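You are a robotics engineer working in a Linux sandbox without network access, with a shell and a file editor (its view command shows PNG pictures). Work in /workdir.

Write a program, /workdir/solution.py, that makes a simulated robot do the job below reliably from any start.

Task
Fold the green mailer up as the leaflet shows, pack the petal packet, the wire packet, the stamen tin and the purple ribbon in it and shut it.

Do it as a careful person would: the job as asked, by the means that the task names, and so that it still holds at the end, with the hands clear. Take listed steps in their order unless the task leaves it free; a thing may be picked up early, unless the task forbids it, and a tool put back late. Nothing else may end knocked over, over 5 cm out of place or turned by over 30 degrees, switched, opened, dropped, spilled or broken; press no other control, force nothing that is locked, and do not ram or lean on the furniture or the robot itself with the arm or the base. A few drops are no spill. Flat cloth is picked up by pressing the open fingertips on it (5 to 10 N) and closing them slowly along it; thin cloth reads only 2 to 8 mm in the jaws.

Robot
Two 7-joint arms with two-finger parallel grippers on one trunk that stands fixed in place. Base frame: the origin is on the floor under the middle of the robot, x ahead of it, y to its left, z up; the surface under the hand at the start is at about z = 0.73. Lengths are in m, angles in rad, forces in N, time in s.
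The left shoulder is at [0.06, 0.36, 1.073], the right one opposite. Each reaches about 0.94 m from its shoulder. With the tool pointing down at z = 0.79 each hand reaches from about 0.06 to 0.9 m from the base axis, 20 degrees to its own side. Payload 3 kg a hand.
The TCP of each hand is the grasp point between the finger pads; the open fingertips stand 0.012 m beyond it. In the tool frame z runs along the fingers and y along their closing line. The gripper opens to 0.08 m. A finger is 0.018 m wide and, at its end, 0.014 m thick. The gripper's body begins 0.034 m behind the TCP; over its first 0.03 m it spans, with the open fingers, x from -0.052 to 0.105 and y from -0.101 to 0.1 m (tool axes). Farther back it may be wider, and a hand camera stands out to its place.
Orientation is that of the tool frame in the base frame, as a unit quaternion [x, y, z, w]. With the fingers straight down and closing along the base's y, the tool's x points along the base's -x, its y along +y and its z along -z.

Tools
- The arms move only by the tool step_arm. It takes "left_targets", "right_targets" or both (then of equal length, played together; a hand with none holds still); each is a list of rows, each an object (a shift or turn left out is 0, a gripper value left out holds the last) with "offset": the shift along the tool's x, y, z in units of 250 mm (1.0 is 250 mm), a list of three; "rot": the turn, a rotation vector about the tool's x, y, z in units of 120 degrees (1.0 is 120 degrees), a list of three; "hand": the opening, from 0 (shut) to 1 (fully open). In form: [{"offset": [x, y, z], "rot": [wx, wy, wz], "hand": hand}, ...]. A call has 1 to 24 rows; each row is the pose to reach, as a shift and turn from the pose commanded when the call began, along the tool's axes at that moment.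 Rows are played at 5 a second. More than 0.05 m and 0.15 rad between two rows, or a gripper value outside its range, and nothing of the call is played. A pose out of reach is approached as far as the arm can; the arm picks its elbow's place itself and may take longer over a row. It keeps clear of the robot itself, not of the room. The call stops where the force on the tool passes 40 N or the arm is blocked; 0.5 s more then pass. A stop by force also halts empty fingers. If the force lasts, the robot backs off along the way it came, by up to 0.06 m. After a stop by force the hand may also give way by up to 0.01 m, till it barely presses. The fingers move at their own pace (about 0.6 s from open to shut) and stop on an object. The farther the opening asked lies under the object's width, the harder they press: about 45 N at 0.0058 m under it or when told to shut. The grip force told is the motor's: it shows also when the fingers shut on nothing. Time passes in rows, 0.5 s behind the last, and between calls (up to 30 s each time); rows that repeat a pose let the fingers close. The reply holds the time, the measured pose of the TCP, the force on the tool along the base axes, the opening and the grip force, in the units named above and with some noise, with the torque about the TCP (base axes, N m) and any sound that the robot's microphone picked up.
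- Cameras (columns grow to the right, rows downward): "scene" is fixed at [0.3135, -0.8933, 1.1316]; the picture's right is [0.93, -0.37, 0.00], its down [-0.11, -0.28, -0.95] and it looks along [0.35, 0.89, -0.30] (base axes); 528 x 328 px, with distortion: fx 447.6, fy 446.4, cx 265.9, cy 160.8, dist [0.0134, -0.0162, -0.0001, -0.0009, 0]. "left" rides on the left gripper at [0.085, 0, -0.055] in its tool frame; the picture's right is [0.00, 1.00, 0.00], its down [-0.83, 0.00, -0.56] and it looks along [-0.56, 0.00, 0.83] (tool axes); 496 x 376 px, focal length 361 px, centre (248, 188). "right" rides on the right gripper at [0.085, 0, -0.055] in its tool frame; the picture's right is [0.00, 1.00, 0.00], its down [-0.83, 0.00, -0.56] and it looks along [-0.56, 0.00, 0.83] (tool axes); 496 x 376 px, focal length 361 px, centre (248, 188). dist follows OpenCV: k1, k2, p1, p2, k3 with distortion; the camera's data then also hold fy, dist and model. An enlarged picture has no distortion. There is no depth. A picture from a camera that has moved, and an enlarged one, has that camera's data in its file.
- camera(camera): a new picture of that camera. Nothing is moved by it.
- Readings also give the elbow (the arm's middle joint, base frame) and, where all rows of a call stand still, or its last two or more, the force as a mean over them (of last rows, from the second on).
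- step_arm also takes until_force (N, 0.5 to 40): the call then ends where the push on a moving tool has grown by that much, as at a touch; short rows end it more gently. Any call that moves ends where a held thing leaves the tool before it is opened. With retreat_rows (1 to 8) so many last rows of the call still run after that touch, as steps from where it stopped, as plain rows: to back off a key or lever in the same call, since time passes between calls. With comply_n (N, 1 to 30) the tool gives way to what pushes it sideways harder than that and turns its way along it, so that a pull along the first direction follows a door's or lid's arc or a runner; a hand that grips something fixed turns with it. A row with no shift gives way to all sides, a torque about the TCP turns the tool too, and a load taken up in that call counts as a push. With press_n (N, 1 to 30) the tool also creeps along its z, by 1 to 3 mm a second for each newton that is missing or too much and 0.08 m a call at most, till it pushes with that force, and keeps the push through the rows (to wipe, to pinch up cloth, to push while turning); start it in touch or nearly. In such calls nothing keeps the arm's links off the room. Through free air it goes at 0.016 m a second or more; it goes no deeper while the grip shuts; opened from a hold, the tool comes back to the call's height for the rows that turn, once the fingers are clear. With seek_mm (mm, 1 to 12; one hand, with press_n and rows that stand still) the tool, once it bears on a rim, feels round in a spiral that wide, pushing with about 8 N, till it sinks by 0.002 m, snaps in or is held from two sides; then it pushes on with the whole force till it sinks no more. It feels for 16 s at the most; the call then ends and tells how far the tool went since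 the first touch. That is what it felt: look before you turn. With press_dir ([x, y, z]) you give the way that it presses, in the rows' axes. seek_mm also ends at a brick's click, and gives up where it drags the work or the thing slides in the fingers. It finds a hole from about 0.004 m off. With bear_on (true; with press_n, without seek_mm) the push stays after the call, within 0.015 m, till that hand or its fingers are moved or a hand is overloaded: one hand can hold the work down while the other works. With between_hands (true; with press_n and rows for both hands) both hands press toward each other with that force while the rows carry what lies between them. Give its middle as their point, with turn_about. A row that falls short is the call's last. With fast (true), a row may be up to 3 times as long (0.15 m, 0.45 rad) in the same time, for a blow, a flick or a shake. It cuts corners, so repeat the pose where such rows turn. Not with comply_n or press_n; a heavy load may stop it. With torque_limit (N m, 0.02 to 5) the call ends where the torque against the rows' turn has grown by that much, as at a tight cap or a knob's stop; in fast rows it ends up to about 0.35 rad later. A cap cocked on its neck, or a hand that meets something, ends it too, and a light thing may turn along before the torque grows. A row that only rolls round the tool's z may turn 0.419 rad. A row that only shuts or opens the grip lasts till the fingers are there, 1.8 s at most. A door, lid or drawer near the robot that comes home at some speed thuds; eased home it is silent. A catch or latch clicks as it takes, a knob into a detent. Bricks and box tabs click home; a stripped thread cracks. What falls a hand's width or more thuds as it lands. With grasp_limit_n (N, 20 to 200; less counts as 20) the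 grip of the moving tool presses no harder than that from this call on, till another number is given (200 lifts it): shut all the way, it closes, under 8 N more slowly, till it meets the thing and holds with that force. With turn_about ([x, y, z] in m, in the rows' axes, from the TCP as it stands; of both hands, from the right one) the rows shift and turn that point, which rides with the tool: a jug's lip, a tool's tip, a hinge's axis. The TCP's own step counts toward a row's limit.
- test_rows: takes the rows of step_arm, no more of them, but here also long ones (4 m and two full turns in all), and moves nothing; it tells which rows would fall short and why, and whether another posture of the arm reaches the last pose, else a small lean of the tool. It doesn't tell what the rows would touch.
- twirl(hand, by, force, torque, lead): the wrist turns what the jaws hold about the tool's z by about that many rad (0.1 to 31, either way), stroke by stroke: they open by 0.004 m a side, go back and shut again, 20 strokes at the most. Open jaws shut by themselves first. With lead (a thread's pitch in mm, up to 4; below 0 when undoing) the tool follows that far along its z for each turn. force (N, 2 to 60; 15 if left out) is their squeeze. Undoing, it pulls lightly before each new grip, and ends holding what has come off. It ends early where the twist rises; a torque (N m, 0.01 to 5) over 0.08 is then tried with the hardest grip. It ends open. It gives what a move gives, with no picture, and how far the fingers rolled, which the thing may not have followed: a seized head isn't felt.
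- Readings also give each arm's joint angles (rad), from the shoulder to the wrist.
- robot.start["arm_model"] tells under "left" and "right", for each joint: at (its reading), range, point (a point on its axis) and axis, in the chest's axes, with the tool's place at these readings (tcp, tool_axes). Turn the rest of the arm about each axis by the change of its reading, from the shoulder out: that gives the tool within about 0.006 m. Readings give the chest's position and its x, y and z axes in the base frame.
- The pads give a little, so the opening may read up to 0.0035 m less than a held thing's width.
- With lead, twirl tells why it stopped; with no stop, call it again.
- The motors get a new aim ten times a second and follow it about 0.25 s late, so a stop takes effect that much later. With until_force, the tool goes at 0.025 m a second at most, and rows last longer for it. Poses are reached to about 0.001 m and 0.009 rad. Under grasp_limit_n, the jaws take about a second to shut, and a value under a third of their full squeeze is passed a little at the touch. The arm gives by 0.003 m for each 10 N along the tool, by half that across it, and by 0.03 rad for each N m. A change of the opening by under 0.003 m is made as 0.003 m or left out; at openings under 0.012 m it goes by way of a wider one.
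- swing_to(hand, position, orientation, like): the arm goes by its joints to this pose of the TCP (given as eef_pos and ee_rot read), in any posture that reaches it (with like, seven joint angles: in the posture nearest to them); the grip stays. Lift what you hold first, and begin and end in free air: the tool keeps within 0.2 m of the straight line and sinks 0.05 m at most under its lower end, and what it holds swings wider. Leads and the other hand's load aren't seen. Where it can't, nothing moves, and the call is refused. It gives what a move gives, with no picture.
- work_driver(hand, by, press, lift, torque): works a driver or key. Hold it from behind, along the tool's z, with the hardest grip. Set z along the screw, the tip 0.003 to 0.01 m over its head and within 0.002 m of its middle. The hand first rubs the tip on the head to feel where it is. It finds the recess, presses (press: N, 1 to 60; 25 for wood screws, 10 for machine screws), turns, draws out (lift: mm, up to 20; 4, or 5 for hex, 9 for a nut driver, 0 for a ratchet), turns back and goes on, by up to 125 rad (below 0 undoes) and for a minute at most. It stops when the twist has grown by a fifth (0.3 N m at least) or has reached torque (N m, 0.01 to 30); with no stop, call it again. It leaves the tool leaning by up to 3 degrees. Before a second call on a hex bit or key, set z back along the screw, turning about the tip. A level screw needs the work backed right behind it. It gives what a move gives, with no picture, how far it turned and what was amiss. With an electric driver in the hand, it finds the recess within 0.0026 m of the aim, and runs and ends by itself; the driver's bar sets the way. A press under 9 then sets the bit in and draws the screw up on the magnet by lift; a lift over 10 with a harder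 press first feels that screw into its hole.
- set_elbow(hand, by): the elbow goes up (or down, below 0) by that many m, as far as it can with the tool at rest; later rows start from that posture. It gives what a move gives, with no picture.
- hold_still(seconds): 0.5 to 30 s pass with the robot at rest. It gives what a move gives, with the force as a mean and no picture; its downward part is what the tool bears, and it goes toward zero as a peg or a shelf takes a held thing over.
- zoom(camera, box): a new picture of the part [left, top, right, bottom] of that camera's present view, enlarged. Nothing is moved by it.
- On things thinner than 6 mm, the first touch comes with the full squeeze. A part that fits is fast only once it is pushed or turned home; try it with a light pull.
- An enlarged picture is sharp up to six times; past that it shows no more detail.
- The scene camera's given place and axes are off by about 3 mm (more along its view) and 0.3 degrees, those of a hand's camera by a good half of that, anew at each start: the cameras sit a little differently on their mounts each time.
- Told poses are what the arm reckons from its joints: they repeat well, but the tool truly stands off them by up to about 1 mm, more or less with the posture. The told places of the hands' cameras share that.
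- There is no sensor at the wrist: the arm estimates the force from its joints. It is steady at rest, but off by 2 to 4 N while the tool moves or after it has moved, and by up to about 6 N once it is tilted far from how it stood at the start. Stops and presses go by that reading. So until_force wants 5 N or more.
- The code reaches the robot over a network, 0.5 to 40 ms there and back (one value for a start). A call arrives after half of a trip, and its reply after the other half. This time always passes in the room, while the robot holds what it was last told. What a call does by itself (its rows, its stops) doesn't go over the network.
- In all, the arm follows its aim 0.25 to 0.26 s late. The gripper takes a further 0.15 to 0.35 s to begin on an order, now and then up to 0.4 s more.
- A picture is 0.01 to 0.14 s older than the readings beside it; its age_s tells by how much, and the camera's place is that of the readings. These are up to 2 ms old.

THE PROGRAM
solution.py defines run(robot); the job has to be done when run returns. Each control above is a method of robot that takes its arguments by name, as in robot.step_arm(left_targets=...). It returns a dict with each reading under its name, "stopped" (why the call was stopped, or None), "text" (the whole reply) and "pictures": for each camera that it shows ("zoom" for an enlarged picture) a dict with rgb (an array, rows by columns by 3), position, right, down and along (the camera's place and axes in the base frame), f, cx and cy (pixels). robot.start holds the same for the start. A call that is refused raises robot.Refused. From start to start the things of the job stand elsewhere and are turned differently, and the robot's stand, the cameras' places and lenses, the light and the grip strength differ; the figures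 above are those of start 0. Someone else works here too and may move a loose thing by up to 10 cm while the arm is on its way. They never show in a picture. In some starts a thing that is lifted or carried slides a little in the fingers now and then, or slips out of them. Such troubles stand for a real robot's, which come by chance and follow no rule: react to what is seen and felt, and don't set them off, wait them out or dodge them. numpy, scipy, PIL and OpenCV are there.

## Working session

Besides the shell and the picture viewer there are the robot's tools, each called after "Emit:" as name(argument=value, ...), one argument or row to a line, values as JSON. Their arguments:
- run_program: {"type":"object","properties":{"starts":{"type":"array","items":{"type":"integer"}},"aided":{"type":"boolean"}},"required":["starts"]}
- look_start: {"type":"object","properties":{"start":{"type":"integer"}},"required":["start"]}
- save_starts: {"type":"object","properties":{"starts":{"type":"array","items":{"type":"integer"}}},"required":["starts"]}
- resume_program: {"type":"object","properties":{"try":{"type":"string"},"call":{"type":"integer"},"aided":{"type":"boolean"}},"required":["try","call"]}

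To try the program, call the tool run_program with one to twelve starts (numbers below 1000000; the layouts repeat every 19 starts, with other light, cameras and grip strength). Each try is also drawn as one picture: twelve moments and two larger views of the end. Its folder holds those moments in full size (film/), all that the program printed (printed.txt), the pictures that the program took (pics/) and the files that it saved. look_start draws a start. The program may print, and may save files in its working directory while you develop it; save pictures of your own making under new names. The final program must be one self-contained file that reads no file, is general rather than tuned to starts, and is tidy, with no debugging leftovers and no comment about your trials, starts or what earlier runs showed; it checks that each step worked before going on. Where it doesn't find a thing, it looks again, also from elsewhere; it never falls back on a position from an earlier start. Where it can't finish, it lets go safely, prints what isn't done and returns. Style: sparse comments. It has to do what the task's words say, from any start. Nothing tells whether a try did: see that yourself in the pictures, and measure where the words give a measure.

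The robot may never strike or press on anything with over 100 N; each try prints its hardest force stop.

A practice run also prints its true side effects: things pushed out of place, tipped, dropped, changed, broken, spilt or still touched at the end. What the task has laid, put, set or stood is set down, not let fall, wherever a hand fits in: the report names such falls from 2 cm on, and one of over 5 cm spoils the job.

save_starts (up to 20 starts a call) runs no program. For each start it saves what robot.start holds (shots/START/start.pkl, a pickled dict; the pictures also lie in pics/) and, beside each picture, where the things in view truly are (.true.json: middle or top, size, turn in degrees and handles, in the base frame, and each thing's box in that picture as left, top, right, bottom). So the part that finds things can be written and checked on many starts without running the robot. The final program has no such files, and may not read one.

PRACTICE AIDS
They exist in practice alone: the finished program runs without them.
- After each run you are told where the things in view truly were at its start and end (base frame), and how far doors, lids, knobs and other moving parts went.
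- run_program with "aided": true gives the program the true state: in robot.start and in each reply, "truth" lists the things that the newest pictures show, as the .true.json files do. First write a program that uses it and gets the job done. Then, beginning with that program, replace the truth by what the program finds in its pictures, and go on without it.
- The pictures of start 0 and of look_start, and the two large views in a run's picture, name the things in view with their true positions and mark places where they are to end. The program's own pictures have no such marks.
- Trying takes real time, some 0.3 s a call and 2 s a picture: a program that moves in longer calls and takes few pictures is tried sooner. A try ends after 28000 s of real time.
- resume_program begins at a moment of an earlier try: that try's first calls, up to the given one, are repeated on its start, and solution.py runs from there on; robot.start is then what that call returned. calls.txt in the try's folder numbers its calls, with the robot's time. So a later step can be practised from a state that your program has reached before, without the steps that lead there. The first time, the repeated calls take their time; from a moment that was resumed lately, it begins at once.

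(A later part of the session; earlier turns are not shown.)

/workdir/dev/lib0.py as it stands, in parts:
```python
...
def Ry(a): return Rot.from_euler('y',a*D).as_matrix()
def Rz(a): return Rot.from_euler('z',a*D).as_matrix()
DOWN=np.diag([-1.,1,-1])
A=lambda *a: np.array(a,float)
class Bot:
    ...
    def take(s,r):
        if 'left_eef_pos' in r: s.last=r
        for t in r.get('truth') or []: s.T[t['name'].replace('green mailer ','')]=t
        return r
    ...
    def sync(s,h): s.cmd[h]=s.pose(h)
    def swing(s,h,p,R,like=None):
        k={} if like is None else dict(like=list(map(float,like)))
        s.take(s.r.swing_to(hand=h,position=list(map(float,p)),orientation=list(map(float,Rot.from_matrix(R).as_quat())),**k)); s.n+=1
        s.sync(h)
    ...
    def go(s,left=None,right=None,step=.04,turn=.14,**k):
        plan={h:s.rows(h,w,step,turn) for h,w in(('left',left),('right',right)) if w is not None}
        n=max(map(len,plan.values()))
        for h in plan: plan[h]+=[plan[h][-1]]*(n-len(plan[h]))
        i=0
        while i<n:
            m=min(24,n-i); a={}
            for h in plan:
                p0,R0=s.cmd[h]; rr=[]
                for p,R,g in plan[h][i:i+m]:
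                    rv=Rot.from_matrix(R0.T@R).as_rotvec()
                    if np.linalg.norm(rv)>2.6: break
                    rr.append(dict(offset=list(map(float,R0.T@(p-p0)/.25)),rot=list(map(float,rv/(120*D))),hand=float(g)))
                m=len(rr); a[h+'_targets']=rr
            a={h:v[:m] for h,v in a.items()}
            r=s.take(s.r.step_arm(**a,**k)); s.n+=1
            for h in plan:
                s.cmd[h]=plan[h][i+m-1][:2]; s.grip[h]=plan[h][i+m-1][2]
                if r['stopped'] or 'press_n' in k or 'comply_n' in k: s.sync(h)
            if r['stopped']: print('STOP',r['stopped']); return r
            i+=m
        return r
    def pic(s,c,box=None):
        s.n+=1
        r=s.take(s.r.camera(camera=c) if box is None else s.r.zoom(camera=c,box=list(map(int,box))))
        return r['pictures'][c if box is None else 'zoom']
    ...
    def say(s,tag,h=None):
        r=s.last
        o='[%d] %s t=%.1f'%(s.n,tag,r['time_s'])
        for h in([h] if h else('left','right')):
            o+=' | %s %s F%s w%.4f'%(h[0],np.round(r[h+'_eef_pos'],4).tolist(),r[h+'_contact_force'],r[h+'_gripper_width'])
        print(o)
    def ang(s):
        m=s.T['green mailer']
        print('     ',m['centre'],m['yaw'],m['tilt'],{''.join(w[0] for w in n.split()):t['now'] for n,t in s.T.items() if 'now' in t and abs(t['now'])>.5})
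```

Emit:
run_program(
  starts=[13],
  aided=true,
)

```text
start 13: the program ran to its end; ended at 61 s after 50 calls; force stops 1, the hardest at 40 N; side effects: parcel lid is still touched; picture: runs/010_start13/film.png
truly, at the start (base frame, m): green mailer middle [0.42, -0.12, 0.731], turned -90.0 degrees; petal packet middle [0.396, 0.345, 0.745], turned 83.0 degrees; green mailer inside top [0.424, -0.12, 0.733], turned -90.0 degrees; wire packet middle [0.481, 0.335, 0.744], turned 83.0 degrees; stamen tin middle [0.38, 0.206, 0.745], turned -7.0 degrees; purple ribbon middle [0.464, 0.196, 0.745], turned 173.0 degrees; parts board middle [0.429, 0.281, 0.733], turned -7.0 degrees; green mailer left inner wall middle [0.421, 0.069, 0.731], turned to 0.0 degrees (shut 90.0, open 0.0); green mailer left outer wall middle [0.42, 0.005, 0.731], turned to -0.0 degrees (shut 90.0, open 0.0); green mailer left front ear middle [0.336, -0.003, 0.731], turned to -0.0 degrees (shut 90.0, open 0.0); green mailer front wall middle [0.335, -0.12, 0.731], turned to 0.0 degrees (shut 90.0, open 0.0); green mailer left wall top middle [0.421, 0.037, 0.731], turned to 0.0 degrees (shut 90.0, open 0.0); green mailer left back ear middle [0.505, -0.003, 0.731], turned to 0.0 degrees (shut 90.0, open 0.0); green mailer back wall middle [0.505, -0.121, 0.731], turned to -0.0 degrees (shut 90.0, open 0.0); green mailer right outer wall middle [0.419, -0.245, 0.731], turned to -0.0 degrees (shut 90.0, open 0.0); green mailer right front ear middle [0.335, -0.237, 0.731], turned to -0.0 degrees (shut 90.0, open 0.0)
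truly, at the end (base frame, m): green mailer middle [0.418, -0.121, 0.731], turned -90.0 degrees; petal packet middle [0.396, 0.345, 0.745], turned 83.0 degrees; green mailer inside top [0.422, -0.122, 0.733], turned -90.0 degrees; wire packet middle [0.481, 0.335, 0.744], turned 83.0 degrees; stamen tin middle [0.38, 0.206, 0.745], turned -7.0 degrees; purple ribbon middle [0.464, 0.196, 0.745], turned 173.0 degrees; green mailer front wall middle [0.333, -0.121, 0.732], turned to 0.2 degrees (shut 90.0, open 0.0); green mailer back wall middle [0.504, -0.122, 0.731], turned to -0.0 degrees (shut 90.0, open 0.0); green mailer right front ear middle [0.333, -0.238, 0.732], turned to 0.0 degrees (shut 90.0, open 0.0); green mailer right outer wall middle [0.417, -0.247, 0.732], turned to 0.0 degrees (shut 90.0, open 0.0); green mailer right back ear middle [0.501, -0.239, 0.732], turned to 0.1 degrees (shut 90.0, open 0.0); green mailer right wall top middle [0.417, -0.279, 0.732], turned to -0.0 degrees (shut 90.0, open 0.0); green mailer left outer wall middle [0.419, 0.004, 0.732], turned to 0.0 degrees (shut 90.0, open 0.0); green mailer lid middle [0.587, -0.123, 0.731], turned to 0.0 degrees (shut 90.0, open 0.0); green mailer left front ear middle [0.335, -0.004, 0.732], turned to 0.0 degrees (shut 90.0, open 0.0); green mailer right lid wing middle [0.588, -0.229, 0.732], turned to 0.2 degrees (shut 90.0, open 0.0)
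truly, parts that move: green mailer left inner wall turns from 90 (shut) to 0 (open) degrees: 0 at the start, 0 to 0 on the way, 0 at the end; green mailer left outer wall turns from 90 (shut) to 0 (open) degrees: -0 at the start, -0 to -0 on the way, 0 at the end; green mailer left front ear turns from 90 (shut) to 0 (open) degrees: -0 at the start, -0 to -0 on the way, 0 at the end; green mailer front wall turns from 90 (shut) to 0 (open) degrees: 0 at the start, 0 to 8.7 on the way, 0.2 at the end; green mailer left wall top turns from 90 (shut) to 0 (open) degrees: 0 at the start, 0 to 0 on the way, 0 at the end; green mailer left back ear turns from 90 (shut) to 0 (open) degrees: 0 at the start, 0 to 0.1 on the way, 0.1 at the end; green mailer back wall turns from 90 (shut) to 0 (open) degrees: -0 at the start, -0 to 0.8 on the way, -0 at the end; green mailer right outer wall turns from 90 (shut) to 0 (open) degrees: -0 at the start, -0 to -0 on the way, 0 at the end
x z0 edge [-116.7  -28.9   -0. ] [-15.9, -0.8, 3.5] -> 0.6 [-0.5, -1.1, 1.0] 0.6 released 0.6
x lean in 8 edge [-1.176e+02 -2.870e+01 -1.000e-01] [-18.3, -0.2, 5.7] -> 8.1 [-15.5, 0.0, 1.7] 8.7 released -0.0
x lean out 4 edge [-116.8  -28.9    0.9] [-16.4, -1.7, 4.3] -> 1.2 [-3.0, -1.4, -0.1] 1.2 released 1.2
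flat 1.2 [0.417, -0.121, 0.731]
y out edge [-1.168e+02 -2.860e+01 -1.000e-01] [-17.3, -4.5, 4.4] -> 7.3 [-12.2, -2.8, -0.7] 7.3 released 0.2
y out lean in 5 edge [-115.6  -29.1    0. ] [-13.6, -2.0, 2.9] -> 8.3 [-15.4, -2.9, -0.2] 8.3 released 0.0
STOP stopped in row 5 (right hand): the force on the tool passed its limit at 40 N (the readings are from after the stop) (hand on the other arm); the commanded pose is now the measured one
pad edge [-111.5  -29.5    9.3] [-19.0, 5.5, 29.4] -> 0.2 [-19.6, 2.7, 14.7] 0.2 released 0.2
pad edge [-113.6  -29.9    2.7] [-10.8, 0.3, 2.1] -> 0.2 [-8.1, -2.5, -0.4] 0.2 released 0.2
```

```bash
cd /workdir; cat > dev/e4.py <<'E'
def run(robot):
    b=Bot(robot); C=A(.4198,-.1203,.73)
    b.swing('right',C+A(-.13,-.03,.12),DOWN)
    RL=Ry(35)@Rz(-179)@DOWN
    b.swing('left',C+A(0.025,-.02,.12),RL)
    b.go(right=[(C+A(-.135,-.03,.03),DOWN,0)],left=[(C+A(0.025,-.02,.025),RL,1)])
    r=b.go(left=[(C+A(0.025,-.02,.025),RL)]*5,press_n=20,bear_on=True)
    b.pic('scene'); b.ang()
    hinge=-.0567; L=.058; e=A(-.009,0,.012); pre=.001
    def P(u,z,lean): R=Ry(lean)@DOWN; return (C+A(u,-.03,z)-R@e,R,0)
    b.go(right=[P(-.125,.02,8),P(-.122,.004,8),P(-.122,0,8)]);b.go(right=[P(hinge-L+pre,0,8)]*2); b.say('in','right')
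    for aa in([4,8,14,20],[26,32,38],[44,50,56,62]):
        b.go(right=[P(hinge-(L-pre)*np.cos(a*D)-.0015*np.sin(a*D),.0015-.0015*np.cos(a*D)+(L-pre)*np.sin(a*D),8-a*.4) for a in aa]); b.say('%d'%aa[-1],'right'); b.ang()
    b.pic('scene')
    b.go(right=[P(-.1,.04,-16),P(-.125,.03,-16)],step=.01); b.ang(); b.take(robot.hold_still(seconds=5)); b.ang()
    b.go(left=[(C+A(0.05,-.02,.15),RL),(C+A(0.05,.25,.25),RL)],right=[P(-.125,.1,0)])
    b.pic('scene'); b.ang()
    for top in(70,90,110,130):
        m=b.T['front wall']; a=m['now']; H=np.array(m['pivot']); H[1]-=.03; H[2]=.7315
        def G(a,r,g): 
            R=Ry(a-90)@Rz(90)@DOWN
            return (H+r*A(-np.cos(a*D),0,np.sin(a*D)),R,g)
        b.go(right=[G(a,.1,.4)]); b.go(right=[G(a,.045,.4)]); b.go(right=[G(a,.045,0)]); b.say('grip','right')
        b.go(right=[G(x,.045,0) for x in np.linspace(a,top,10)]); b.say('top','right'); b.ang()
        b.go(right=[G(top,.045,.9)]); b.go(right=[G(top,.1,.9)]); b.ang(); b.take(robot.hold_still(seconds=10)); b.ang()
        b.pic('scene')
E
dev/mk dev/lib0.py dev/e4.py
```

```text
(no output)
```

Emit:
run_program(
  starts=[13],
  aided=true,
)

```text
start 13: the program ran to its end; ended at 106 s after 47 calls; force stops 5, the hardest at 66 N; side effects: none; picture: runs/011_start13/film.png
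truly, at the start (base frame, m): green mailer middle [0.42, -0.12, 0.731], turned -90.0 degrees; petal packet middle [0.396, 0.345, 0.745], turned 83.0 degrees; green mailer inside top [0.424, -0.12, 0.733], turned -90.0 degrees; wire packet middle [0.481, 0.335, 0.744], turned 83.0 degrees; stamen tin middle [0.38, 0.206, 0.745], turned -7.0 degrees; purple ribbon middle [0.464, 0.196, 0.745], turned 173.0 degrees; parts board middle [0.429, 0.281, 0.733], turned -7.0 degrees; green mailer left inner wall middle [0.421, 0.069, 0.731], turned to 0.0 degrees (shut 90.0, open 0.0); green mailer left outer wall middle [0.42, 0.005, 0.731], turned to -0.0 degrees (shut 90.0, open 0.0); green mailer left front ear middle [0.336, -0.003, 0.731], turned to -0.0 degrees (shut 90.0, open 0.0); green mailer front wall middle [0.335, -0.12, 0.731], turned to 0.0 degrees (shut 90.0, open 0.0); green mailer left wall top middle [0.421, 0.037, 0.731], turned to 0.0 degrees (shut 90.0, open 0.0); green mailer left back ear middle [0.505, -0.003, 0.731], turned to 0.0 degrees (shut 90.0, open 0.0); green mailer back wall middle [0.505, -0.121, 0.731], turned to -0.0 degrees (shut 90.0, open 0.0); green mailer right outer wall middle [0.419, -0.245, 0.731], turned to -0.0 degrees (shut 90.0, open 0.0); green mailer right front ear middle [0.335, -0.237, 0.731], turned to -0.0 degrees (shut 90.0, open 0.0)
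truly, at the end (base frame, m): green mailer middle [0.41, -0.114, 0.732], turned -89.0 degrees; petal packet middle [0.396, 0.345, 0.745], turned 83.0 degrees; green mailer inside top [0.414, -0.114, 0.733], turned -89.0 degrees; wire packet middle [0.481, 0.335, 0.744], turned 83.0 degrees; stamen tin middle [0.38, 0.206, 0.745], turned -7.0 degrees; purple ribbon middle [0.464, 0.196, 0.745], turned 173.0 degrees; green mailer front wall middle [0.325, -0.115, 0.732], turned to -0.0 degrees (shut 90.0, open 0.0); green mailer right front ear middle [0.328, -0.233, 0.732], turned to 1.0 degrees (shut 90.0, open 0.0); green mailer right outer wall middle [0.412, -0.239, 0.732], turned to 0.0 degrees (shut 90.0, open 0.0); green mailer left front ear middle [0.324, 0.002, 0.732], turned to 0.1 degrees (shut 90.0, open 0.0); green mailer right wall top middle [0.412, -0.271, 0.732], turned to 0.0 degrees (shut 90.0, open 0.0); green mailer right inner wall middle [0.413, -0.303, 0.732], turned to -0.0 degrees (shut 90.0, open 0.0); green mailer left outer wall middle [0.408, 0.011, 0.732], turned to 0.1 degrees (shut 90.0, open 0.0); green mailer back wall middle [0.496, -0.113, 0.732], turned to 0.0 degrees (shut 90.0, open 0.0); green mailer right back ear middle [0.496, -0.23, 0.732], turned to 0.0 degrees (shut 90.0, open 0.0); green mailer left wall top middle [0.407, 0.043, 0.732], turned to -0.1 degrees (shut 90.0, open 0.0)
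truly, parts that move: green mailer left inner wall turns from 90 (shut) to 0 (open) degrees: 0 at the start, 0 to 0 on the way, -0 at the end; green mailer left outer wall turns from 90 (shut) to 0 (open) degrees: -0 at the start, -0 to 0.8 on the way, 0.1 at the end; green mailer left front ear turns from 90 (shut) to 0 (open) degrees: -0 at the start, -0 to 0.1 on the way, 0.1 at the end; green mailer front wall turns from 90 (shut) to 0 (open) degrees: 0 at the start, -0.1 to 0.3 on the way, -0 at the end; green mailer left wall top turns from 90 (shut) to 0 (open) degrees: 0 at the start, -0.1 to 0 on the way, -0.1 at the end; green mailer left back ear turns from 90 (shut) to 0 (open) degrees: 0 at the start, 0 to 0 on the way, 0 at the end; green mailer back wall turns from 90 (shut) to 0 (open) degrees: -0 at the start, -0 to -0 on the way, 0 at the end; green mailer right outer wall turns from 90 (shut) to 0 (open) degrees: -0 at the start, -0 to 0.4 on the way, 0 at the end
the tool passed its limit at 40 N (the readings are from after the stop); the commanded pose is now the measured one
[7] in t=11.3 | r [0.2985, -0.15, 0.7429] F[-2.7, -1.3, 2.0] w0.0000
[8] 20 t=12.6 | r [0.3001, -0.1504, 0.7616] F[-0.2, -1.5, 0.1] w0.0000
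      [0.421, -0.12, 0.731] -90.0 0 {}
[9] 38 t=13.8 | r [0.3063, -0.1498, 0.7764] F[0.1, -1.9, 1.7] w0.0000
      [0.421, -0.12, 0.731] -90.0 0 {}
[10] 62 t=15.1 | r [0.3231, -0.1504, 0.7906] F[-1.0, -1.9, 1.8] w0.0000
      [0.421, -0.12, 0.731] -90.0 0 {}
      [0.421, -0.12, 0.731] -90.0 0 {}
      [0.421, -0.12, 0.731] -90.0 0 {}
      [0.421, -0.12, 0.731] -90.0 0 {}
STOP stopped in row 2 (right hand): the force on the tool passed its limit at 40 N (the readings are from after the stop); the commanded pose is now the measured one
[17] grip t=32.3 | r [0.306, -0.1551, 0.7481] F[-1.9, 0.5, 11.5] w0.0000
[18] top t=34.0 | r [0.3166, -0.1618, 0.7654] F[-1.1, 0.3, -1.7] w0.0000
      [0.426, -0.118, 0.732] -89.0 0 {}
      [0.426, -0.118, 0.732] -89.0 0 {}
      [0.426, -0.118, 0.732] -89.0 0 {}
STOP stopped in row 2 (right hand): the force on the tool passed its limit at 40 N (the readings are from after the stop); the commanded pose is now the measured one
[24] grip t=55.4 | r [0.307, -0.1559, 0.7601] F[0.9, 0.9, 2.0] w0.0000
[25] top t=56.8 | r [0.3116, -0.1582, 0.7652] F[0.3, 0.0, 1.1] w0.0000
      [0.426, -0.118, 0.732] -89.0 0 {}
      [0.426, -0.118, 0.732] -89.0 0 {}
      [0.426, -0.118, 0.732] -89.0 0 {}
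STOP stopped in row 2 (right hand): the force on the tool passed its limit at 40 N (the readings are from after the stop); the commanded pose is now the measured one
STOP stopped in row 5 (right hand): the arm was blocked (hand on something outside); the commanded pose is now the measured one
[31] grip t=73.4 | r [0.3176, -0.1537, 0.75] F[-0.2, -0.5, 3.5] w0.0000
[32] top t=74.1 | r [0.3185, -0.1535, 0.7486] F[-1.9, -1.0, 13.6] w0.0000
      [0.43, -0.116, 0.732] -88.0 0 {}
STOP stopped in row 1 (right hand): the force on the tool passed its limit at 66 N (the readings are from after the stop); the commanded pose is now the measured one
      [0.425, -0.115, 0.732] -88.0 0 {}
      [0.425, -0.115, 0.732] -88.0 0 {}
[38] grip t=91.5 | r [0.3508, -0.1551, 0.7702] F[0.2, -0.1, 2.0] w0.0000
[39] top t=92.4 | r [0.3508, -0.1551, 0.7702] F[0.3, 0.0, 1.9] w0.0000
      [0.425, -0.115, 0.732] -88.0 0 {}
      [0.41, -0.114, 0.732] -89.0 0 {'rfe': 1.0}
      [0.41, -0.114, 0.732] -89.0 0 {'rfe': 1.0}
```

```bash
cd /workdir; head -4 runs/011_start13/printed.txt; head -9 runs/011_start13/calls.txt
```

```text
      [0.419, -0.121, 0.731] -90.0 0 {}
STOP stopped in row 2 (left hand): the force on the tool passed its limit at 40 N (the readings are from after the stop); the commanded pose is now the measured one
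[7] in t=11.3 | r [0.2985, -0.15, 0.7429] F[-2.7, -1.3, 2.0] w0.0000
[8] 20 t=12.6 | r [0.3001, -0.1504, 0.7616] F[-0.2, -1.5, 0.1] w0.0000
1 3.1 s swing_to
2 6.8 s swing_to
3 8.0 s step_arm
4 9.6 s step_arm
5 9.6 s camera
6 10.4 s step_arm
7 11.3 s step_arm
8 12.6 s step_arm
9 13.8 s step_arm
```

```bash
cd /workdir; python3 - <<'E'
s=open('dev/e4.py').read()
s=s.replace("r=b.go(left=[(C+A(0.025,-.02,.025),RL)]*5,press_n=20,bear_on=True)","b.go(left=[(C+A(0.025,-.02,.0135),RL)],step=.002); b.say('hold')")
s=s.replace("    b.pic('scene')\n    b.go(right=[P(-.1,.04","    b.pic('scene')\n    if b.T['front wall']['now']<20: return\n    b.go(right=[P(-.1,.04")
open('dev/e4.py','w').write(s)
E
dev/mk dev/lib0.py dev/e4.py
```

```text
(no output)
```

Emit:
run_program(
  starts=[13],
  aided=true,
)

```text
start 13: the program ran to its end; ended at 16 s after 11 calls; force stops 0; side effects: parcel is still touched; picture: runs/012_start13/film.png
truly, at the start (base frame, m): green mailer middle [0.42, -0.12, 0.731], turned -90.0 degrees; petal packet middle [0.396, 0.345, 0.745], turned 83.0 degrees; green mailer inside top [0.424, -0.12, 0.733], turned -90.0 degrees; wire packet middle [0.481, 0.335, 0.744], turned 83.0 degrees; stamen tin middle [0.38, 0.206, 0.745], turned -7.0 degrees; purple ribbon middle [0.464, 0.196, 0.745], turned 173.0 degrees; parts board middle [0.429, 0.281, 0.733], turned -7.0 degrees; green mailer left inner wall middle [0.421, 0.069, 0.731], turned to 0.0 degrees (shut 90.0, open 0.0); green mailer left outer wall middle [0.42, 0.005, 0.731], turned to -0.0 degrees (shut 90.0, open 0.0); green mailer left front ear middle [0.336, -0.003, 0.731], turned to -0.0 degrees (shut 90.0, open 0.0); green mailer front wall middle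 [0.335, -0.12, 0.731], turned to 0.0 degrees (shut 90.0, open 0.0); green mailer left wall top middle [0.421, 0.037, 0.731], turned to 0.0 degrees (shut 90.0, open 0.0); green mailer left back ear middle [0.505, -0.003, 0.731], turned to 0.0 degrees (shut 90.0, open 0.0); green mailer back wall middle [0.505, -0.121, 0.731], turned to -0.0 degrees (shut 90.0, open 0.0); green mailer right outer wall middle [0.419, -0.245, 0.731], turned to -0.0 degrees (shut 90.0, open 0.0); green mailer right front ear middle [0.335, -0.237, 0.731], turned to -0.0 degrees (shut 90.0, open 0.0)
truly, at the end (base frame, m): green mailer middle [0.42, -0.121, 0.731], turned -90.0 degrees; petal packet middle [0.396, 0.345, 0.745], turned 83.0 degrees; green mailer inside top [0.424, -0.121, 0.733], turned -90.0 degrees; wire packet middle [0.481, 0.335, 0.744], turned 83.0 degrees; stamen tin middle [0.38, 0.206, 0.745], turned -7.0 degrees; purple ribbon middle [0.464, 0.196, 0.745], turned 173.0 degrees; green mailer back wall middle [0.506, -0.121, 0.731], turned to 0.0 degrees (shut 90.0, open 0.0); green mailer front wall middle [0.335, -0.121, 0.732], turned to 0.1 degrees (shut 90.0, open 0.0); green mailer right front ear middle [0.336, -0.238, 0.732], turned to 0.0 degrees (shut 90.0, open 0.0); green mailer right outer wall middle [0.42, -0.246, 0.732], turned to 0.0 degrees (shut 90.0, open 0.0); green mailer right back ear middle [0.504, -0.239, 0.732], turned to 0.0 degrees (shut 90.0, open 0.0); green mailer right wall top middle [0.42, -0.278, 0.732], turned to -0.0 degrees (shut 90.0, open 0.0); green mailer lid middle [0.59, -0.122, 0.732], turned to -0.0 degrees (shut 90.0, open 0.0); green mailer left outer wall middle [0.421, 0.004, 0.731], turned to 0.0 degrees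 (shut 90.0, open 0.0); green mailer left back ear middle [0.505, -0.004, 0.732], turned to 0.0 degrees (shut 90.0, open 0.0); green mailer left front ear middle [0.337, -0.003, 0.732], turned to -0.0 degrees (shut 90.0, open 0.0)
truly, parts that move: green mailer left inner wall turns from 90 (shut) to 0 (open) degrees: 0 at the start, 0 to 0 on the way, 0 at the end; green mailer left outer wall turns from 90 (shut) to 0 (open) degrees: -0 at the start, -0 to -0 on the way, 0 at the end; green mailer left front ear turns from 90 (shut) to 0 (open) degrees: -0 at the start, -0 to -0 on the way, -0 at the end; green mailer front wall turns from 90 (shut) to 0 (open) degrees: 0 at the start, 0 to 0.1 on the way, 0.1 at the end; green mailer left wall top turns from 90 (shut) to 0 (open) degrees: 0 at the start, 0 to 0 on the way, 0 at the end; green mailer left back ear turns from 90 (shut) to 0 (open) degrees: 0 at the start, 0 to 0 on the way, 0 at the end; green mailer back wall turns from 90 (shut) to 0 (open) degrees: -0 at the start, -0 to -0 on the way, 0 at the end; green mailer right outer wall turns from 90 (shut) to 0 (open) degrees: -0 at the start, -0 to -0 on the way, 0 at the end
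[4] hold t=9.8 | l [0.445, -0.1411, 0.7479] F[-1.7, 1.6, 9.7] w0.0800 | r [0.2843, -0.1493, 0.7602] F[-1.4, -1.5, 3.7] w0.0000
      [0.42, -0.121, 0.731] -90.0 0 {}
[7] in t=11.8 | r [0.2984, -0.1494, 0.7432] F[-1.2, -0.5, 0.5] w0.0000
[8] 20 t=13.2 | r [0.2993, -0.1497, 0.7623] F[0.0, -1.0, 0.0] w0.0000
      [0.42, -0.121, 0.731] -90.0 0 {}
[9] 38 t=14.3 | r [0.3068, -0.1492, 0.7764] F[-1.7, -1.6, 0.4] w0.0000
      [0.42, -0.121, 0.731] -90.0 0 {}
[10] 62 t=15.6 | r [0.323, -0.1495, 0.7903] F[-1.3, 0.3, 1.6] w0.0000
      [0.42, -0.121, 0.731] -90.0 0 {}
```

```bash
cd /workdir; sed -i 's/pre=.001/pre=.004/; s/0.025,-.02,.0135/0.025,-.02,.012/' dev/e4.py; dev/mk dev/lib0.py dev/e4.py
```

```text
(no output)
```

Emit:
run_program(
  starts=[13],
  aided=true,
)

```text
start 13: the program ran to its end; ended at 16 s after 11 calls; force stops 0; side effects: parcel is still touched; picture: runs/013_start13/film.png
truly, at the start (base frame, m): green mailer middle [0.42, -0.12, 0.731], turned -90.0 degrees; petal packet middle [0.396, 0.345, 0.745], turned 83.0 degrees; green mailer inside top [0.424, -0.12, 0.733], turned -90.0 degrees; wire packet middle [0.481, 0.335, 0.744], turned 83.0 degrees; stamen tin middle [0.38, 0.206, 0.745], turned -7.0 degrees; purple ribbon middle [0.464, 0.196, 0.745], turned 173.0 degrees; parts board middle [0.429, 0.281, 0.733], turned -7.0 degrees; green mailer left inner wall middle [0.421, 0.069, 0.731], turned to 0.0 degrees (shut 90.0, open 0.0); green mailer left outer wall middle [0.42, 0.005, 0.731], turned to -0.0 degrees (shut 90.0, open 0.0); green mailer left front ear middle [0.336, -0.003, 0.731], turned to -0.0 degrees (shut 90.0, open 0.0); green mailer front wall middle [0.335, -0.12, 0.731], turned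 to 0.0 degrees (shut 90.0, open 0.0); green mailer left wall top middle [0.421, 0.037, 0.731], turned to 0.0 degrees (shut 90.0, open 0.0); green mailer left back ear middle [0.505, -0.003, 0.731], turned to 0.0 degrees (shut 90.0, open 0.0); green mailer back wall middle [0.505, -0.121, 0.731], turned to -0.0 degrees (shut 90.0, open 0.0); green mailer right outer wall middle [0.419, -0.245, 0.731], turned to -0.0 degrees (shut 90.0, open 0.0); green mailer right front ear middle [0.335, -0.237, 0.731], turned to -0.0 degrees (shut 90.0, open 0.0)
truly, at the end (base frame, m): green mailer middle [0.423, -0.121, 0.731], turned -90.0 degrees; petal packet middle [0.396, 0.345, 0.745], turned 83.0 degrees; green mailer inside top [0.427, -0.121, 0.733], turned -90.0 degrees; wire packet middle [0.481, 0.335, 0.744], turned 83.0 degrees; stamen tin middle [0.38, 0.206, 0.745], turned -7.0 degrees; purple ribbon middle [0.464, 0.196, 0.745], turned 173.0 degrees; green mailer front wall middle [0.338, -0.121, 0.732], turned to 0.6 degrees (shut 90.0, open 0.0); green mailer back wall middle [0.508, -0.121, 0.731], turned to 0.0 degrees (shut 90.0, open 0.0); green mailer right front ear middle [0.338, -0.238, 0.732], turned to 0.0 degrees (shut 90.0, open 0.0); green mailer right outer wall middle [0.422, -0.246, 0.732], turned to 0.0 degrees (shut 90.0, open 0.0); green mailer right back ear middle [0.507, -0.239, 0.732], turned to 0.0 degrees (shut 90.0, open 0.0); green mailer right wall top middle [0.422, -0.279, 0.732], turned to -0.0 degrees (shut 90.0, open 0.0); green mailer lid middle [0.592, -0.122, 0.732], turned to -0.0 degrees (shut 90.0, open 0.0); green mailer left outer wall middle [0.423, 0.004, 0.732], turned to 0.2 degrees (shut 90.0, open 0.0); green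 mailer left back ear middle [0.507, -0.004, 0.732], turned to 0.0 degrees (shut 90.0, open 0.0); green mailer left front ear middle [0.339, -0.004, 0.732], turned to 0.0 degrees (shut 90.0, open 0.0)
truly, parts that move: green mailer left inner wall turns from 90 (shut) to 0 (open) degrees: 0 at the start, 0 to 0 on the way, 0 at the end; green mailer left outer wall turns from 90 (shut) to 0 (open) degrees: -0 at the start, -0 to 0.2 on the way, 0.2 at the end; green mailer left front ear turns from 90 (shut) to 0 (open) degrees: -0 at the start, -0 to -0 on the way, 0 at the end; green mailer front wall turns from 90 (shut) to 0 (open) degrees: 0 at the start, 0 to 0.6 on the way, 0.6 at the end; green mailer left wall top turns from 90 (shut) to 0 (open) degrees: 0 at the start, 0 to 0 on the way, 0 at the end; green mailer left back ear turns from 90 (shut) to 0 (open) degrees: 0 at the start, 0 to 0 on the way, 0 at the end; green mailer back wall turns from 90 (shut) to 0 (open) degrees: -0 at the start, -0 to -0 on the way, 0 at the end; green mailer right outer wall turns from 90 (shut) to 0 (open) degrees: -0 at the start, -0 to -0 on the way, 0 at the end
[4] hold t=10.3 | l [0.4449, -0.1408, 0.7481] F[-1.7, 1.4, 13.8] w0.0796 | r [0.2846, -0.15, 0.7596] F[-1.6, -1.7, 3.7] w0.0000
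      [0.42, -0.121, 0.731] -90.0 0 {}
[7] in t=12.4 | r [0.3003, -0.1498, 0.7432] F[-8.1, -1.8, 5.3] w0.0000
[8] 20 t=13.8 | r [0.3034, -0.1499, 0.761] F[0.0, -1.8, 1.8] w0.0000
      [0.423, -0.121, 0.731] -90.0 0 {'fw': 0.6}
[9] 38 t=14.9 | r [0.3091, -0.15, 0.774] F[-1.3, -2.0, 2.0] w0.0000
      [0.423, -0.121, 0.731] -90.0 0 {'fw': 0.6}
[10] 62 t=16.2 | r [0.3238, -0.1499, 0.7872] F[-1.2, 0.6, 0.8] w0.0000
      [0.423, -0.121, 0.731] -90.0 0 {'fw': 0.6}
```

```bash
cd /workdir; cat > dev/e5.py <<'E'
def run(robot):
    b=Bot(robot); C=A(.4198,-.1203,.73)
    b.swing('right',C+A(0,-.25,.12),DOWN)
    RL=Rz(-90)@DOWN
    b.swing('left',C+A(0.0,0.03,.12),RL)
    b.go(right=[(C+A(0,-.19,.02),Rz(90)@DOWN,0)],left=[(C+A(0.0,0.03,.02),RL,1)]); b.say('free')
    b.go(left=[(C+A(0.0,0.03,.007),RL)],right=[(C+A(0,-.19,.012),Rz(90)@DOWN,0)],step=.002); b.say('hold')
    b.pic('scene')
    for v in(.186,.182,.178,.182,.186,.19):
        b.go(right=[(C+A(0,-v,.012),Rz(90)@DOWN,0)],step=.002); b.say('rub'); 
    b.ang()
    b.go(right=[(C+A(0,-.19,.05),Rz(90)@DOWN,0),(C+A(-.16,-.19,.1),DOWN,0)],left=[(C+A(0.0,0.03,.011),RL)])
    for u in(.005,.01,.02,.03,.04):
        b.go(left=[(C+A(-u,0.03,.011),RL)],step=.005); b.say('drag','left'); print(b.T['green mailer']['centre'])
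    C=A(*b.T['green mailer']['centre']); C[2]=.73
    b.go(left=[(C+A(0,.03,.03),RL),(C+A(0.02,.12,.05),RL),(C+A(0.02,.12,.02),RL)]);b.go(left=[(C+A(0.02,.12,.011),RL)],step=.002)
    hinge=-.0567; L=.058; e=A(-.009,0,.012)
    def P(u,z,lean): R=Ry(lean)@DOWN; return (C+A(u,-.06,z)-R@e,R,0)
    b.go(right=[P(-.125,.02,-30),P(-.125,-.012,-30),P(-.112,-.012,-30)]); b.ang()
    for a in (15,30,45,60):
        b.go(right=[P(hinge-.05*np.cos(a*D),.05*np.sin(a*D),-30)],step=.005); b.say('%d'%a,'right'); b.ang()
    b.pic('scene')
    if b.T['front wall']['now']<20: return
    b.go(right=[P(-.125,.03,-30)],step=.01); b.ang(); b.take(robot.hold_still(seconds=5)); b.ang()
    b.go(left=[(C+A(0.02,.12,.15),RL),(C+A(0.05,.3,.25),RL)],right=[P(-.135,.1,0)])
    b.pic('scene'); b.ang()
    for top in(70,90,110,130):
        m=b.T['front wall']; a=m['now']; H=np.array(m['pivot']); H[1]-=.03; H[2]=.7315
        if a<25: return
        def G(a,r,g): 
            R=Ry(a-90)@Rz(90)@DOWN
            return (H+r*A(-np.cos(a*D),0,np.sin(a*D)),R,g)
        b.go(right=[G(a,.1,.4)]); b.go(right=[G(a,.05,.4)]); b.go(right=[G(a,.05,0)]); b.say('grip','right')
        b.go(right=[G(x,.05,0) for x in np.linspace(a,top,10)]); b.say('top','right'); b.ang()
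        b.go(right=[G(top,.05,.9)]); b.go(right=[G(top,.1,.9)]); b.ang(); b.take(robot.hold_still(seconds=10)); b.ang()
        b.pic('scene')
E
dev/mk dev/lib0.py dev/e5.py
```

```text
(no output)
```

Emit:
run_program(
  starts=[13],
  aided=true,
)

```text
start 13: the program ran to its end; ended at 32 s after 25 calls; force stops 1, the hardest at 40 N; side effects: none; picture: runs/014_start13/film.png
truly, at the start (base frame, m): green mailer middle [0.42, -0.12, 0.731], turned -90.0 degrees; petal packet middle [0.396, 0.345, 0.745], turned 83.0 degrees; green mailer inside top [0.424, -0.12, 0.733], turned -90.0 degrees; wire packet middle [0.481, 0.335, 0.744], turned 83.0 degrees; stamen tin middle [0.38, 0.206, 0.745], turned -7.0 degrees; purple ribbon middle [0.464, 0.196, 0.745], turned 173.0 degrees; parts board middle [0.429, 0.281, 0.733], turned -7.0 degrees; green mailer left inner wall middle [0.421, 0.069, 0.731], turned to 0.0 degrees (shut 90.0, open 0.0); green mailer left outer wall middle [0.42, 0.005, 0.731], turned to -0.0 degrees (shut 90.0, open 0.0); green mailer left front ear middle [0.336, -0.003, 0.731], turned to -0.0 degrees (shut 90.0, open 0.0); green mailer front wall middle [0.335, -0.12, 0.731], turned to 0.0 degrees (shut 90.0, open 0.0); green mailer left wall top middle [0.421, 0.037, 0.731], turned to 0.0 degrees (shut 90.0, open 0.0); green mailer left back ear middle [0.505, -0.003, 0.731], turned to 0.0 degrees (shut 90.0, open 0.0); green mailer back wall middle [0.505, -0.121, 0.731], turned to -0.0 degrees (shut 90.0, open 0.0); green mailer right outer wall middle [0.419, -0.245, 0.731], turned to -0.0 degrees (shut 90.0, open 0.0); green mailer right front ear middle [0.335, -0.237, 0.731], turned to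 -0.0 degrees (shut 90.0, open 0.0)
truly, at the end (base frame, m): green mailer middle [0.421, -0.124, 0.731], turned -90.0 degrees; petal packet middle [0.396, 0.345, 0.745], turned 83.0 degrees; green mailer inside top [0.425, -0.124, 0.733], turned -90.0 degrees; wire packet middle [0.481, 0.335, 0.744], turned 83.0 degrees; stamen tin middle [0.38, 0.206, 0.745], turned -7.0 degrees; purple ribbon middle [0.464, 0.196, 0.745], turned 173.0 degrees; green mailer left outer wall middle [0.422, 0.001, 0.732], turned to 0.0 degrees (shut 90.0, open 0.0); green mailer left wall top middle [0.422, 0.034, 0.732], turned to -0.0 degrees (shut 90.0, open 0.0); green mailer left back ear middle [0.506, -0.007, 0.732], turned to 0.0 degrees (shut 90.0, open 0.0); green mailer left inner wall middle [0.422, 0.065, 0.732], turned to -0.0 degrees (shut 90.0, open 0.0); green mailer right front ear middle [0.336, -0.241, 0.732], turned to 0.0 degrees (shut 90.0, open 0.0); green mailer left front ear middle [0.338, -0.006, 0.732], turned to 0.0 degrees (shut 90.0, open 0.0); green mailer right outer wall middle [0.42, -0.249, 0.732], turned to 0.0 degrees (shut 90.0, open 0.0); green mailer back wall middle [0.507, -0.124, 0.731], turned to 0.0 degrees (shut 90.0, open 0.0); green mailer right wall top middle [0.42, -0.281, 0.732], turned to -0.1 degrees (shut 90.0, open 0.0); green mailer front wall middle [0.336, -0.123, 0.732], turned to 0.0 degrees (shut 90.0, open 0.0)
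truly, parts that move: green mailer left inner wall turns from 90 (shut) to 0 (open) degrees: 0 at the start, 0 to 0 on the way, -0 at the end; green mailer left outer wall turns from 90 (shut) to 0 (open) degrees: -0 at the start, -0 to -0 on the way, 0 at the end; green mailer left front ear turns from 90 (shut) to 0 (open) degrees: -0 at the start, -0 to -0 on the way, 0 at the end; green mailer front wall turns from 90 (shut) to 0 (open) degrees: 0 at the start, 0 to 0 on the way, 0 at the end; green mailer left wall top turns from 90 (shut) to 0 (open) degrees: 0 at the start, 0 to 0 on the way, -0 at the end; green mailer left back ear turns from 90 (shut) to 0 (open) degrees: 0 at the start, 0 to 0 on the way, 0 at the end; green mailer back wall turns from 90 (shut) to 0 (open) degrees: -0 at the start, -0 to -0 on the way, 0 at the end; green mailer right outer wall turns from 90 (shut) to 0 (open) degrees: -0 at the start, -0 to -0 on the way, 0 at the end
[3] free t=6.6 | l [0.4201, -0.0901, 0.7501] F[0.3, -1.1, -1.3] w0.0800 | r [0.4198, -0.3102, 0.7497] F[0.0, -0.7, 1.8] w0.0000
[4] hold t=8.6 | l [0.42, -0.0901, 0.7453] F[-3.8, 4.2, 18.0] w0.0800 | r [0.4194, -0.3105, 0.7456] F[-2.6, -2.0, 11.9] w0.0000
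[6] rub t=9.5 | l [0.42, -0.0901, 0.7452] F[-3.7, 4.3, 17.9] w0.0800 | r [0.4195, -0.3094, 0.746] F[-2.6, -10.1, 12.2] w0.0000
[7] rub t=10.4 | l [0.4201, -0.0901, 0.7452] F[-4.3, 5.1, 19.2] w0.0800 | r [0.42, -0.3049, 0.7457] F[0.3, -8.8, 10.1] w0.0000
[8] rub t=11.4 | l [0.4201, -0.0901, 0.7452] F[-3.8, 4.7, 18.4] w0.0800 | r [0.4202, -0.301, 0.7458] F[-1.0, -10.2, 11.5] w0.0000
[9] rub t=12.3 | l [0.4201, -0.0901, 0.7453] F[-3.6, 4.5, 18.0] w0.0800 | r [0.4203, -0.301, 0.7457] F[-2.6, -0.6, 11.8] w0.0000
[10] rub t=13.2 | l [0.4209, -0.0919, 0.745] F[-0.9, -0.5, 15.4] w0.0800 | r [0.4208, -0.3037, 0.7456] F[-1.7, 6.3, 11.1] w0.0000
STOP stopped in row 2 (left hand): the force on the tool passed its limit at 40 N (the readings are from after the stop); the commanded pose is now the measured one
[11] rub t=14.2 | l [0.421, -0.0921, 0.7452] F[1.0, -2.1, -0.7] w0.0800 | r [0.4205, -0.3047, 0.7457] F[-1.3, -2.0, 1.5] w0.0000
      [0.421, -0.124, 0.731] -90.0 0 {}
[13] drag t=19.2 | l [0.4164, -0.0924, 0.7489] F[-0.2, -1.1, -1.8] w0.0800
[0.421, -0.124, 0.731]
[14] drag t=19.9 | l [0.4112, -0.0921, 0.749] F[0.0, -0.8, -0.9] w0.0800
[0.421, -0.124, 0.731]
[15] drag t=20.9 | l [0.4012, -0.0925, 0.7489] F[0.7, -1.3, 0.0] w0.0800
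[0.421, -0.124, 0.731]
[16] drag t=21.8 | l [0.3912, -0.0921, 0.7487] F[0.6, -0.5, -0.8] w0.0800
[0.421, -0.124, 0.731]
[17] drag t=22.7 | l [0.3812, -0.0921, 0.7492] F[1.1, -1.6, -0.3] w0.0800
[0.421, -0.124, 0.731]
      [0.421, -0.124, 0.731] -90.0 0 {}
[21] 15 t=28.6 | r [0.3007, -0.2471, 0.8025] F[-1.2, -1.8, 0.5] w0.0000
      [0.421, -0.124, 0.731] -90.0 0 {}
[22] 30 t=29.8 | r [0.3087, -0.2432, 0.8135] F[-1.4, -2.8, 2.6] w0.0000
      [0.421, -0.124, 0.731] -90.0 0 {}
[23] 45 t=30.9 | r [0.3177, -0.2388, 0.8209] F[-1.8, -2.3, 0.5] w0.0000
      [0.421, -0.124, 0.731] -90.0 0 {}
[24] 60 t=32.0 | r [0.3291, -0.2331, 0.8253] F[-0.5, -1.9, 0.9] w0.0000
      [0.421, -0.124, 0.731] -90.0 0 {}
```

```bash
cd /workdir; cat $(ls -d runs/* | tail -1)/printed.txt | head -22; dev/sheet . scene 4 400 1
```

```text
[3] free t=6.6 | l [0.4201, -0.0901, 0.7501] F[0.3, -1.1, -1.3] w0.0800 | r [0.4198, -0.3102, 0.7497] F[0.0, -0.7, 1.8] w0.0000
[4] hold t=8.6 | l [0.42, -0.0901, 0.7453] F[-3.8, 4.2, 18.0] w0.0800 | r [0.4194, -0.3105, 0.7456] F[-2.6, -2.0, 11.9] w0.0000
[6] rub t=9.5 | l [0.42, -0.0901, 0.7452] F[-3.7, 4.3, 17.9] w0.0800 | r [0.4195, -0.3094, 0.746] F[-2.6, -10.1, 12.2] w0.0000
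[7] rub t=10.4 | l [0.4201, -0.0901, 0.7452] F[-4.3, 5.1, 19.2] w0.0800 | r [0.42, -0.3049, 0.7457] F[0.3, -8.8, 10.1] w0.0000
[8] rub t=11.4 | l [0.4201, -0.0901, 0.7452] F[-3.8, 4.7, 18.4] w0.0800 | r [0.4202, -0.301, 0.7458] F[-1.0, -10.2, 11.5] w0.0000
[9] rub t=12.3 | l [0.4201, -0.0901, 0.7453] F[-3.6, 4.5, 18.0] w0.0800 | r [0.4203, -0.301, 0.7457] F[-2.6, -0.6, 11.8] w0.0000
[10] rub t=13.2 | l [0.4209, -0.0919, 0.745] F[-0.9, -0.5, 15.4] w0.0800 | r [0.4208, -0.3037, 0.7456] F[-1.7, 6.3, 11.1] w0.0000
STOP stopped in row 2 (left hand): the force on the tool passed its limit at 40 N (the readings are from after the stop); the commanded pose is now the measured one
[11] rub t=14.2 | l [0.421, -0.0921, 0.7452] F[1.0, -2.1, -0.7] w0.0800 | r [0.4205, -0.3047, 0.7457] F[-1.3, -2.0, 1.5] w0.0000
      [0.421, -0.124, 0.731] -90.0 0 {}
[13] drag t=19.2 | l [0.4164, -0.0924, 0.7489] F[-0.2, -1.1, -1.8] w0.0800
[0.421, -0.124, 0.731]
[14] drag t=19.9 | l [0.4112, -0.0921, 0.749] F[0.0, -0.8, -0.9] w0.0800
[0.421, -0.124, 0.731]
[15] drag t=20.9 | l [0.4012, -0.0925, 0.7489] F[0.7, -1.3, 0.0] w0.0800
[0.421, -0.124, 0.731]
[16] drag t=21.8 | l [0.3912, -0.0921, 0.7487] F[0.6, -0.5, -0.8] w0.0800
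[0.421, -0.124, 0.731]
[17] drag t=22.7 | l [0.3812, -0.0921, 0.7492] F[1.1, -1.6, -0.3] w0.0800
[0.421, -0.124, 0.731]
      [0.421, -0.124, 0.731] -90.0 0 {}
[21] 15 t=28.6 | r [0.3007, -0.2471, 0.8025] F[-1.2, -1.8, 0.5] w0.0000
/workdir/runs/014_start13 2
```

View /tmp/s.png

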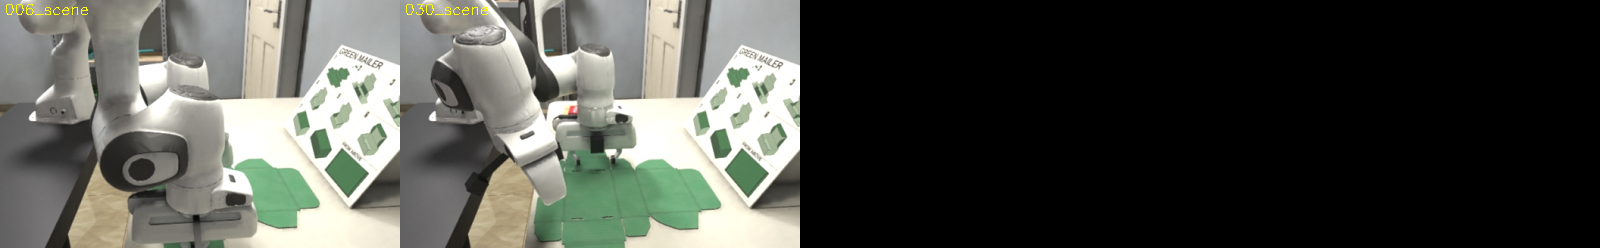

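```bash
cd /workdir; python3 - <<'E'
s=open('dev/lib0.py').read()
s=s.replace("if r['stopped']: print('STOP',r['stopped']); return r","if r['stopped']:\n                print('STOP',r['stopped'][:110])\n                if 'now the measured' in r['stopped']: s.sync('left'); s.sync('right')\n                return r")
open('dev/lib0.py','w').write(s)
s=open('dev/e5.py').read()
i=s.index("    b.go(left=[(C+A(0.0,0.03,.007)"); j=s.index("    for u in(.005")
s=s[:i]+"    b.go(left=[(C+A(0.0,0.03,.0132),RL)],step=.002); b.pic('scene')\n    b.go(right=[(C+A(0,-.19,.05),Rz(90)@DOWN,0),(C+A(-.16,-.19,.1),DOWN,0)])\n"+s[j:]
s=s.replace("-u,0.03,.011","-u,0.03,.0132").replace("0.02,.12,.011","0.02,.12,.0125")
open('dev/e5.py','w').write(s)
E
dev/mk dev/lib0.py dev/e5.py
```

```text
(no output)
```

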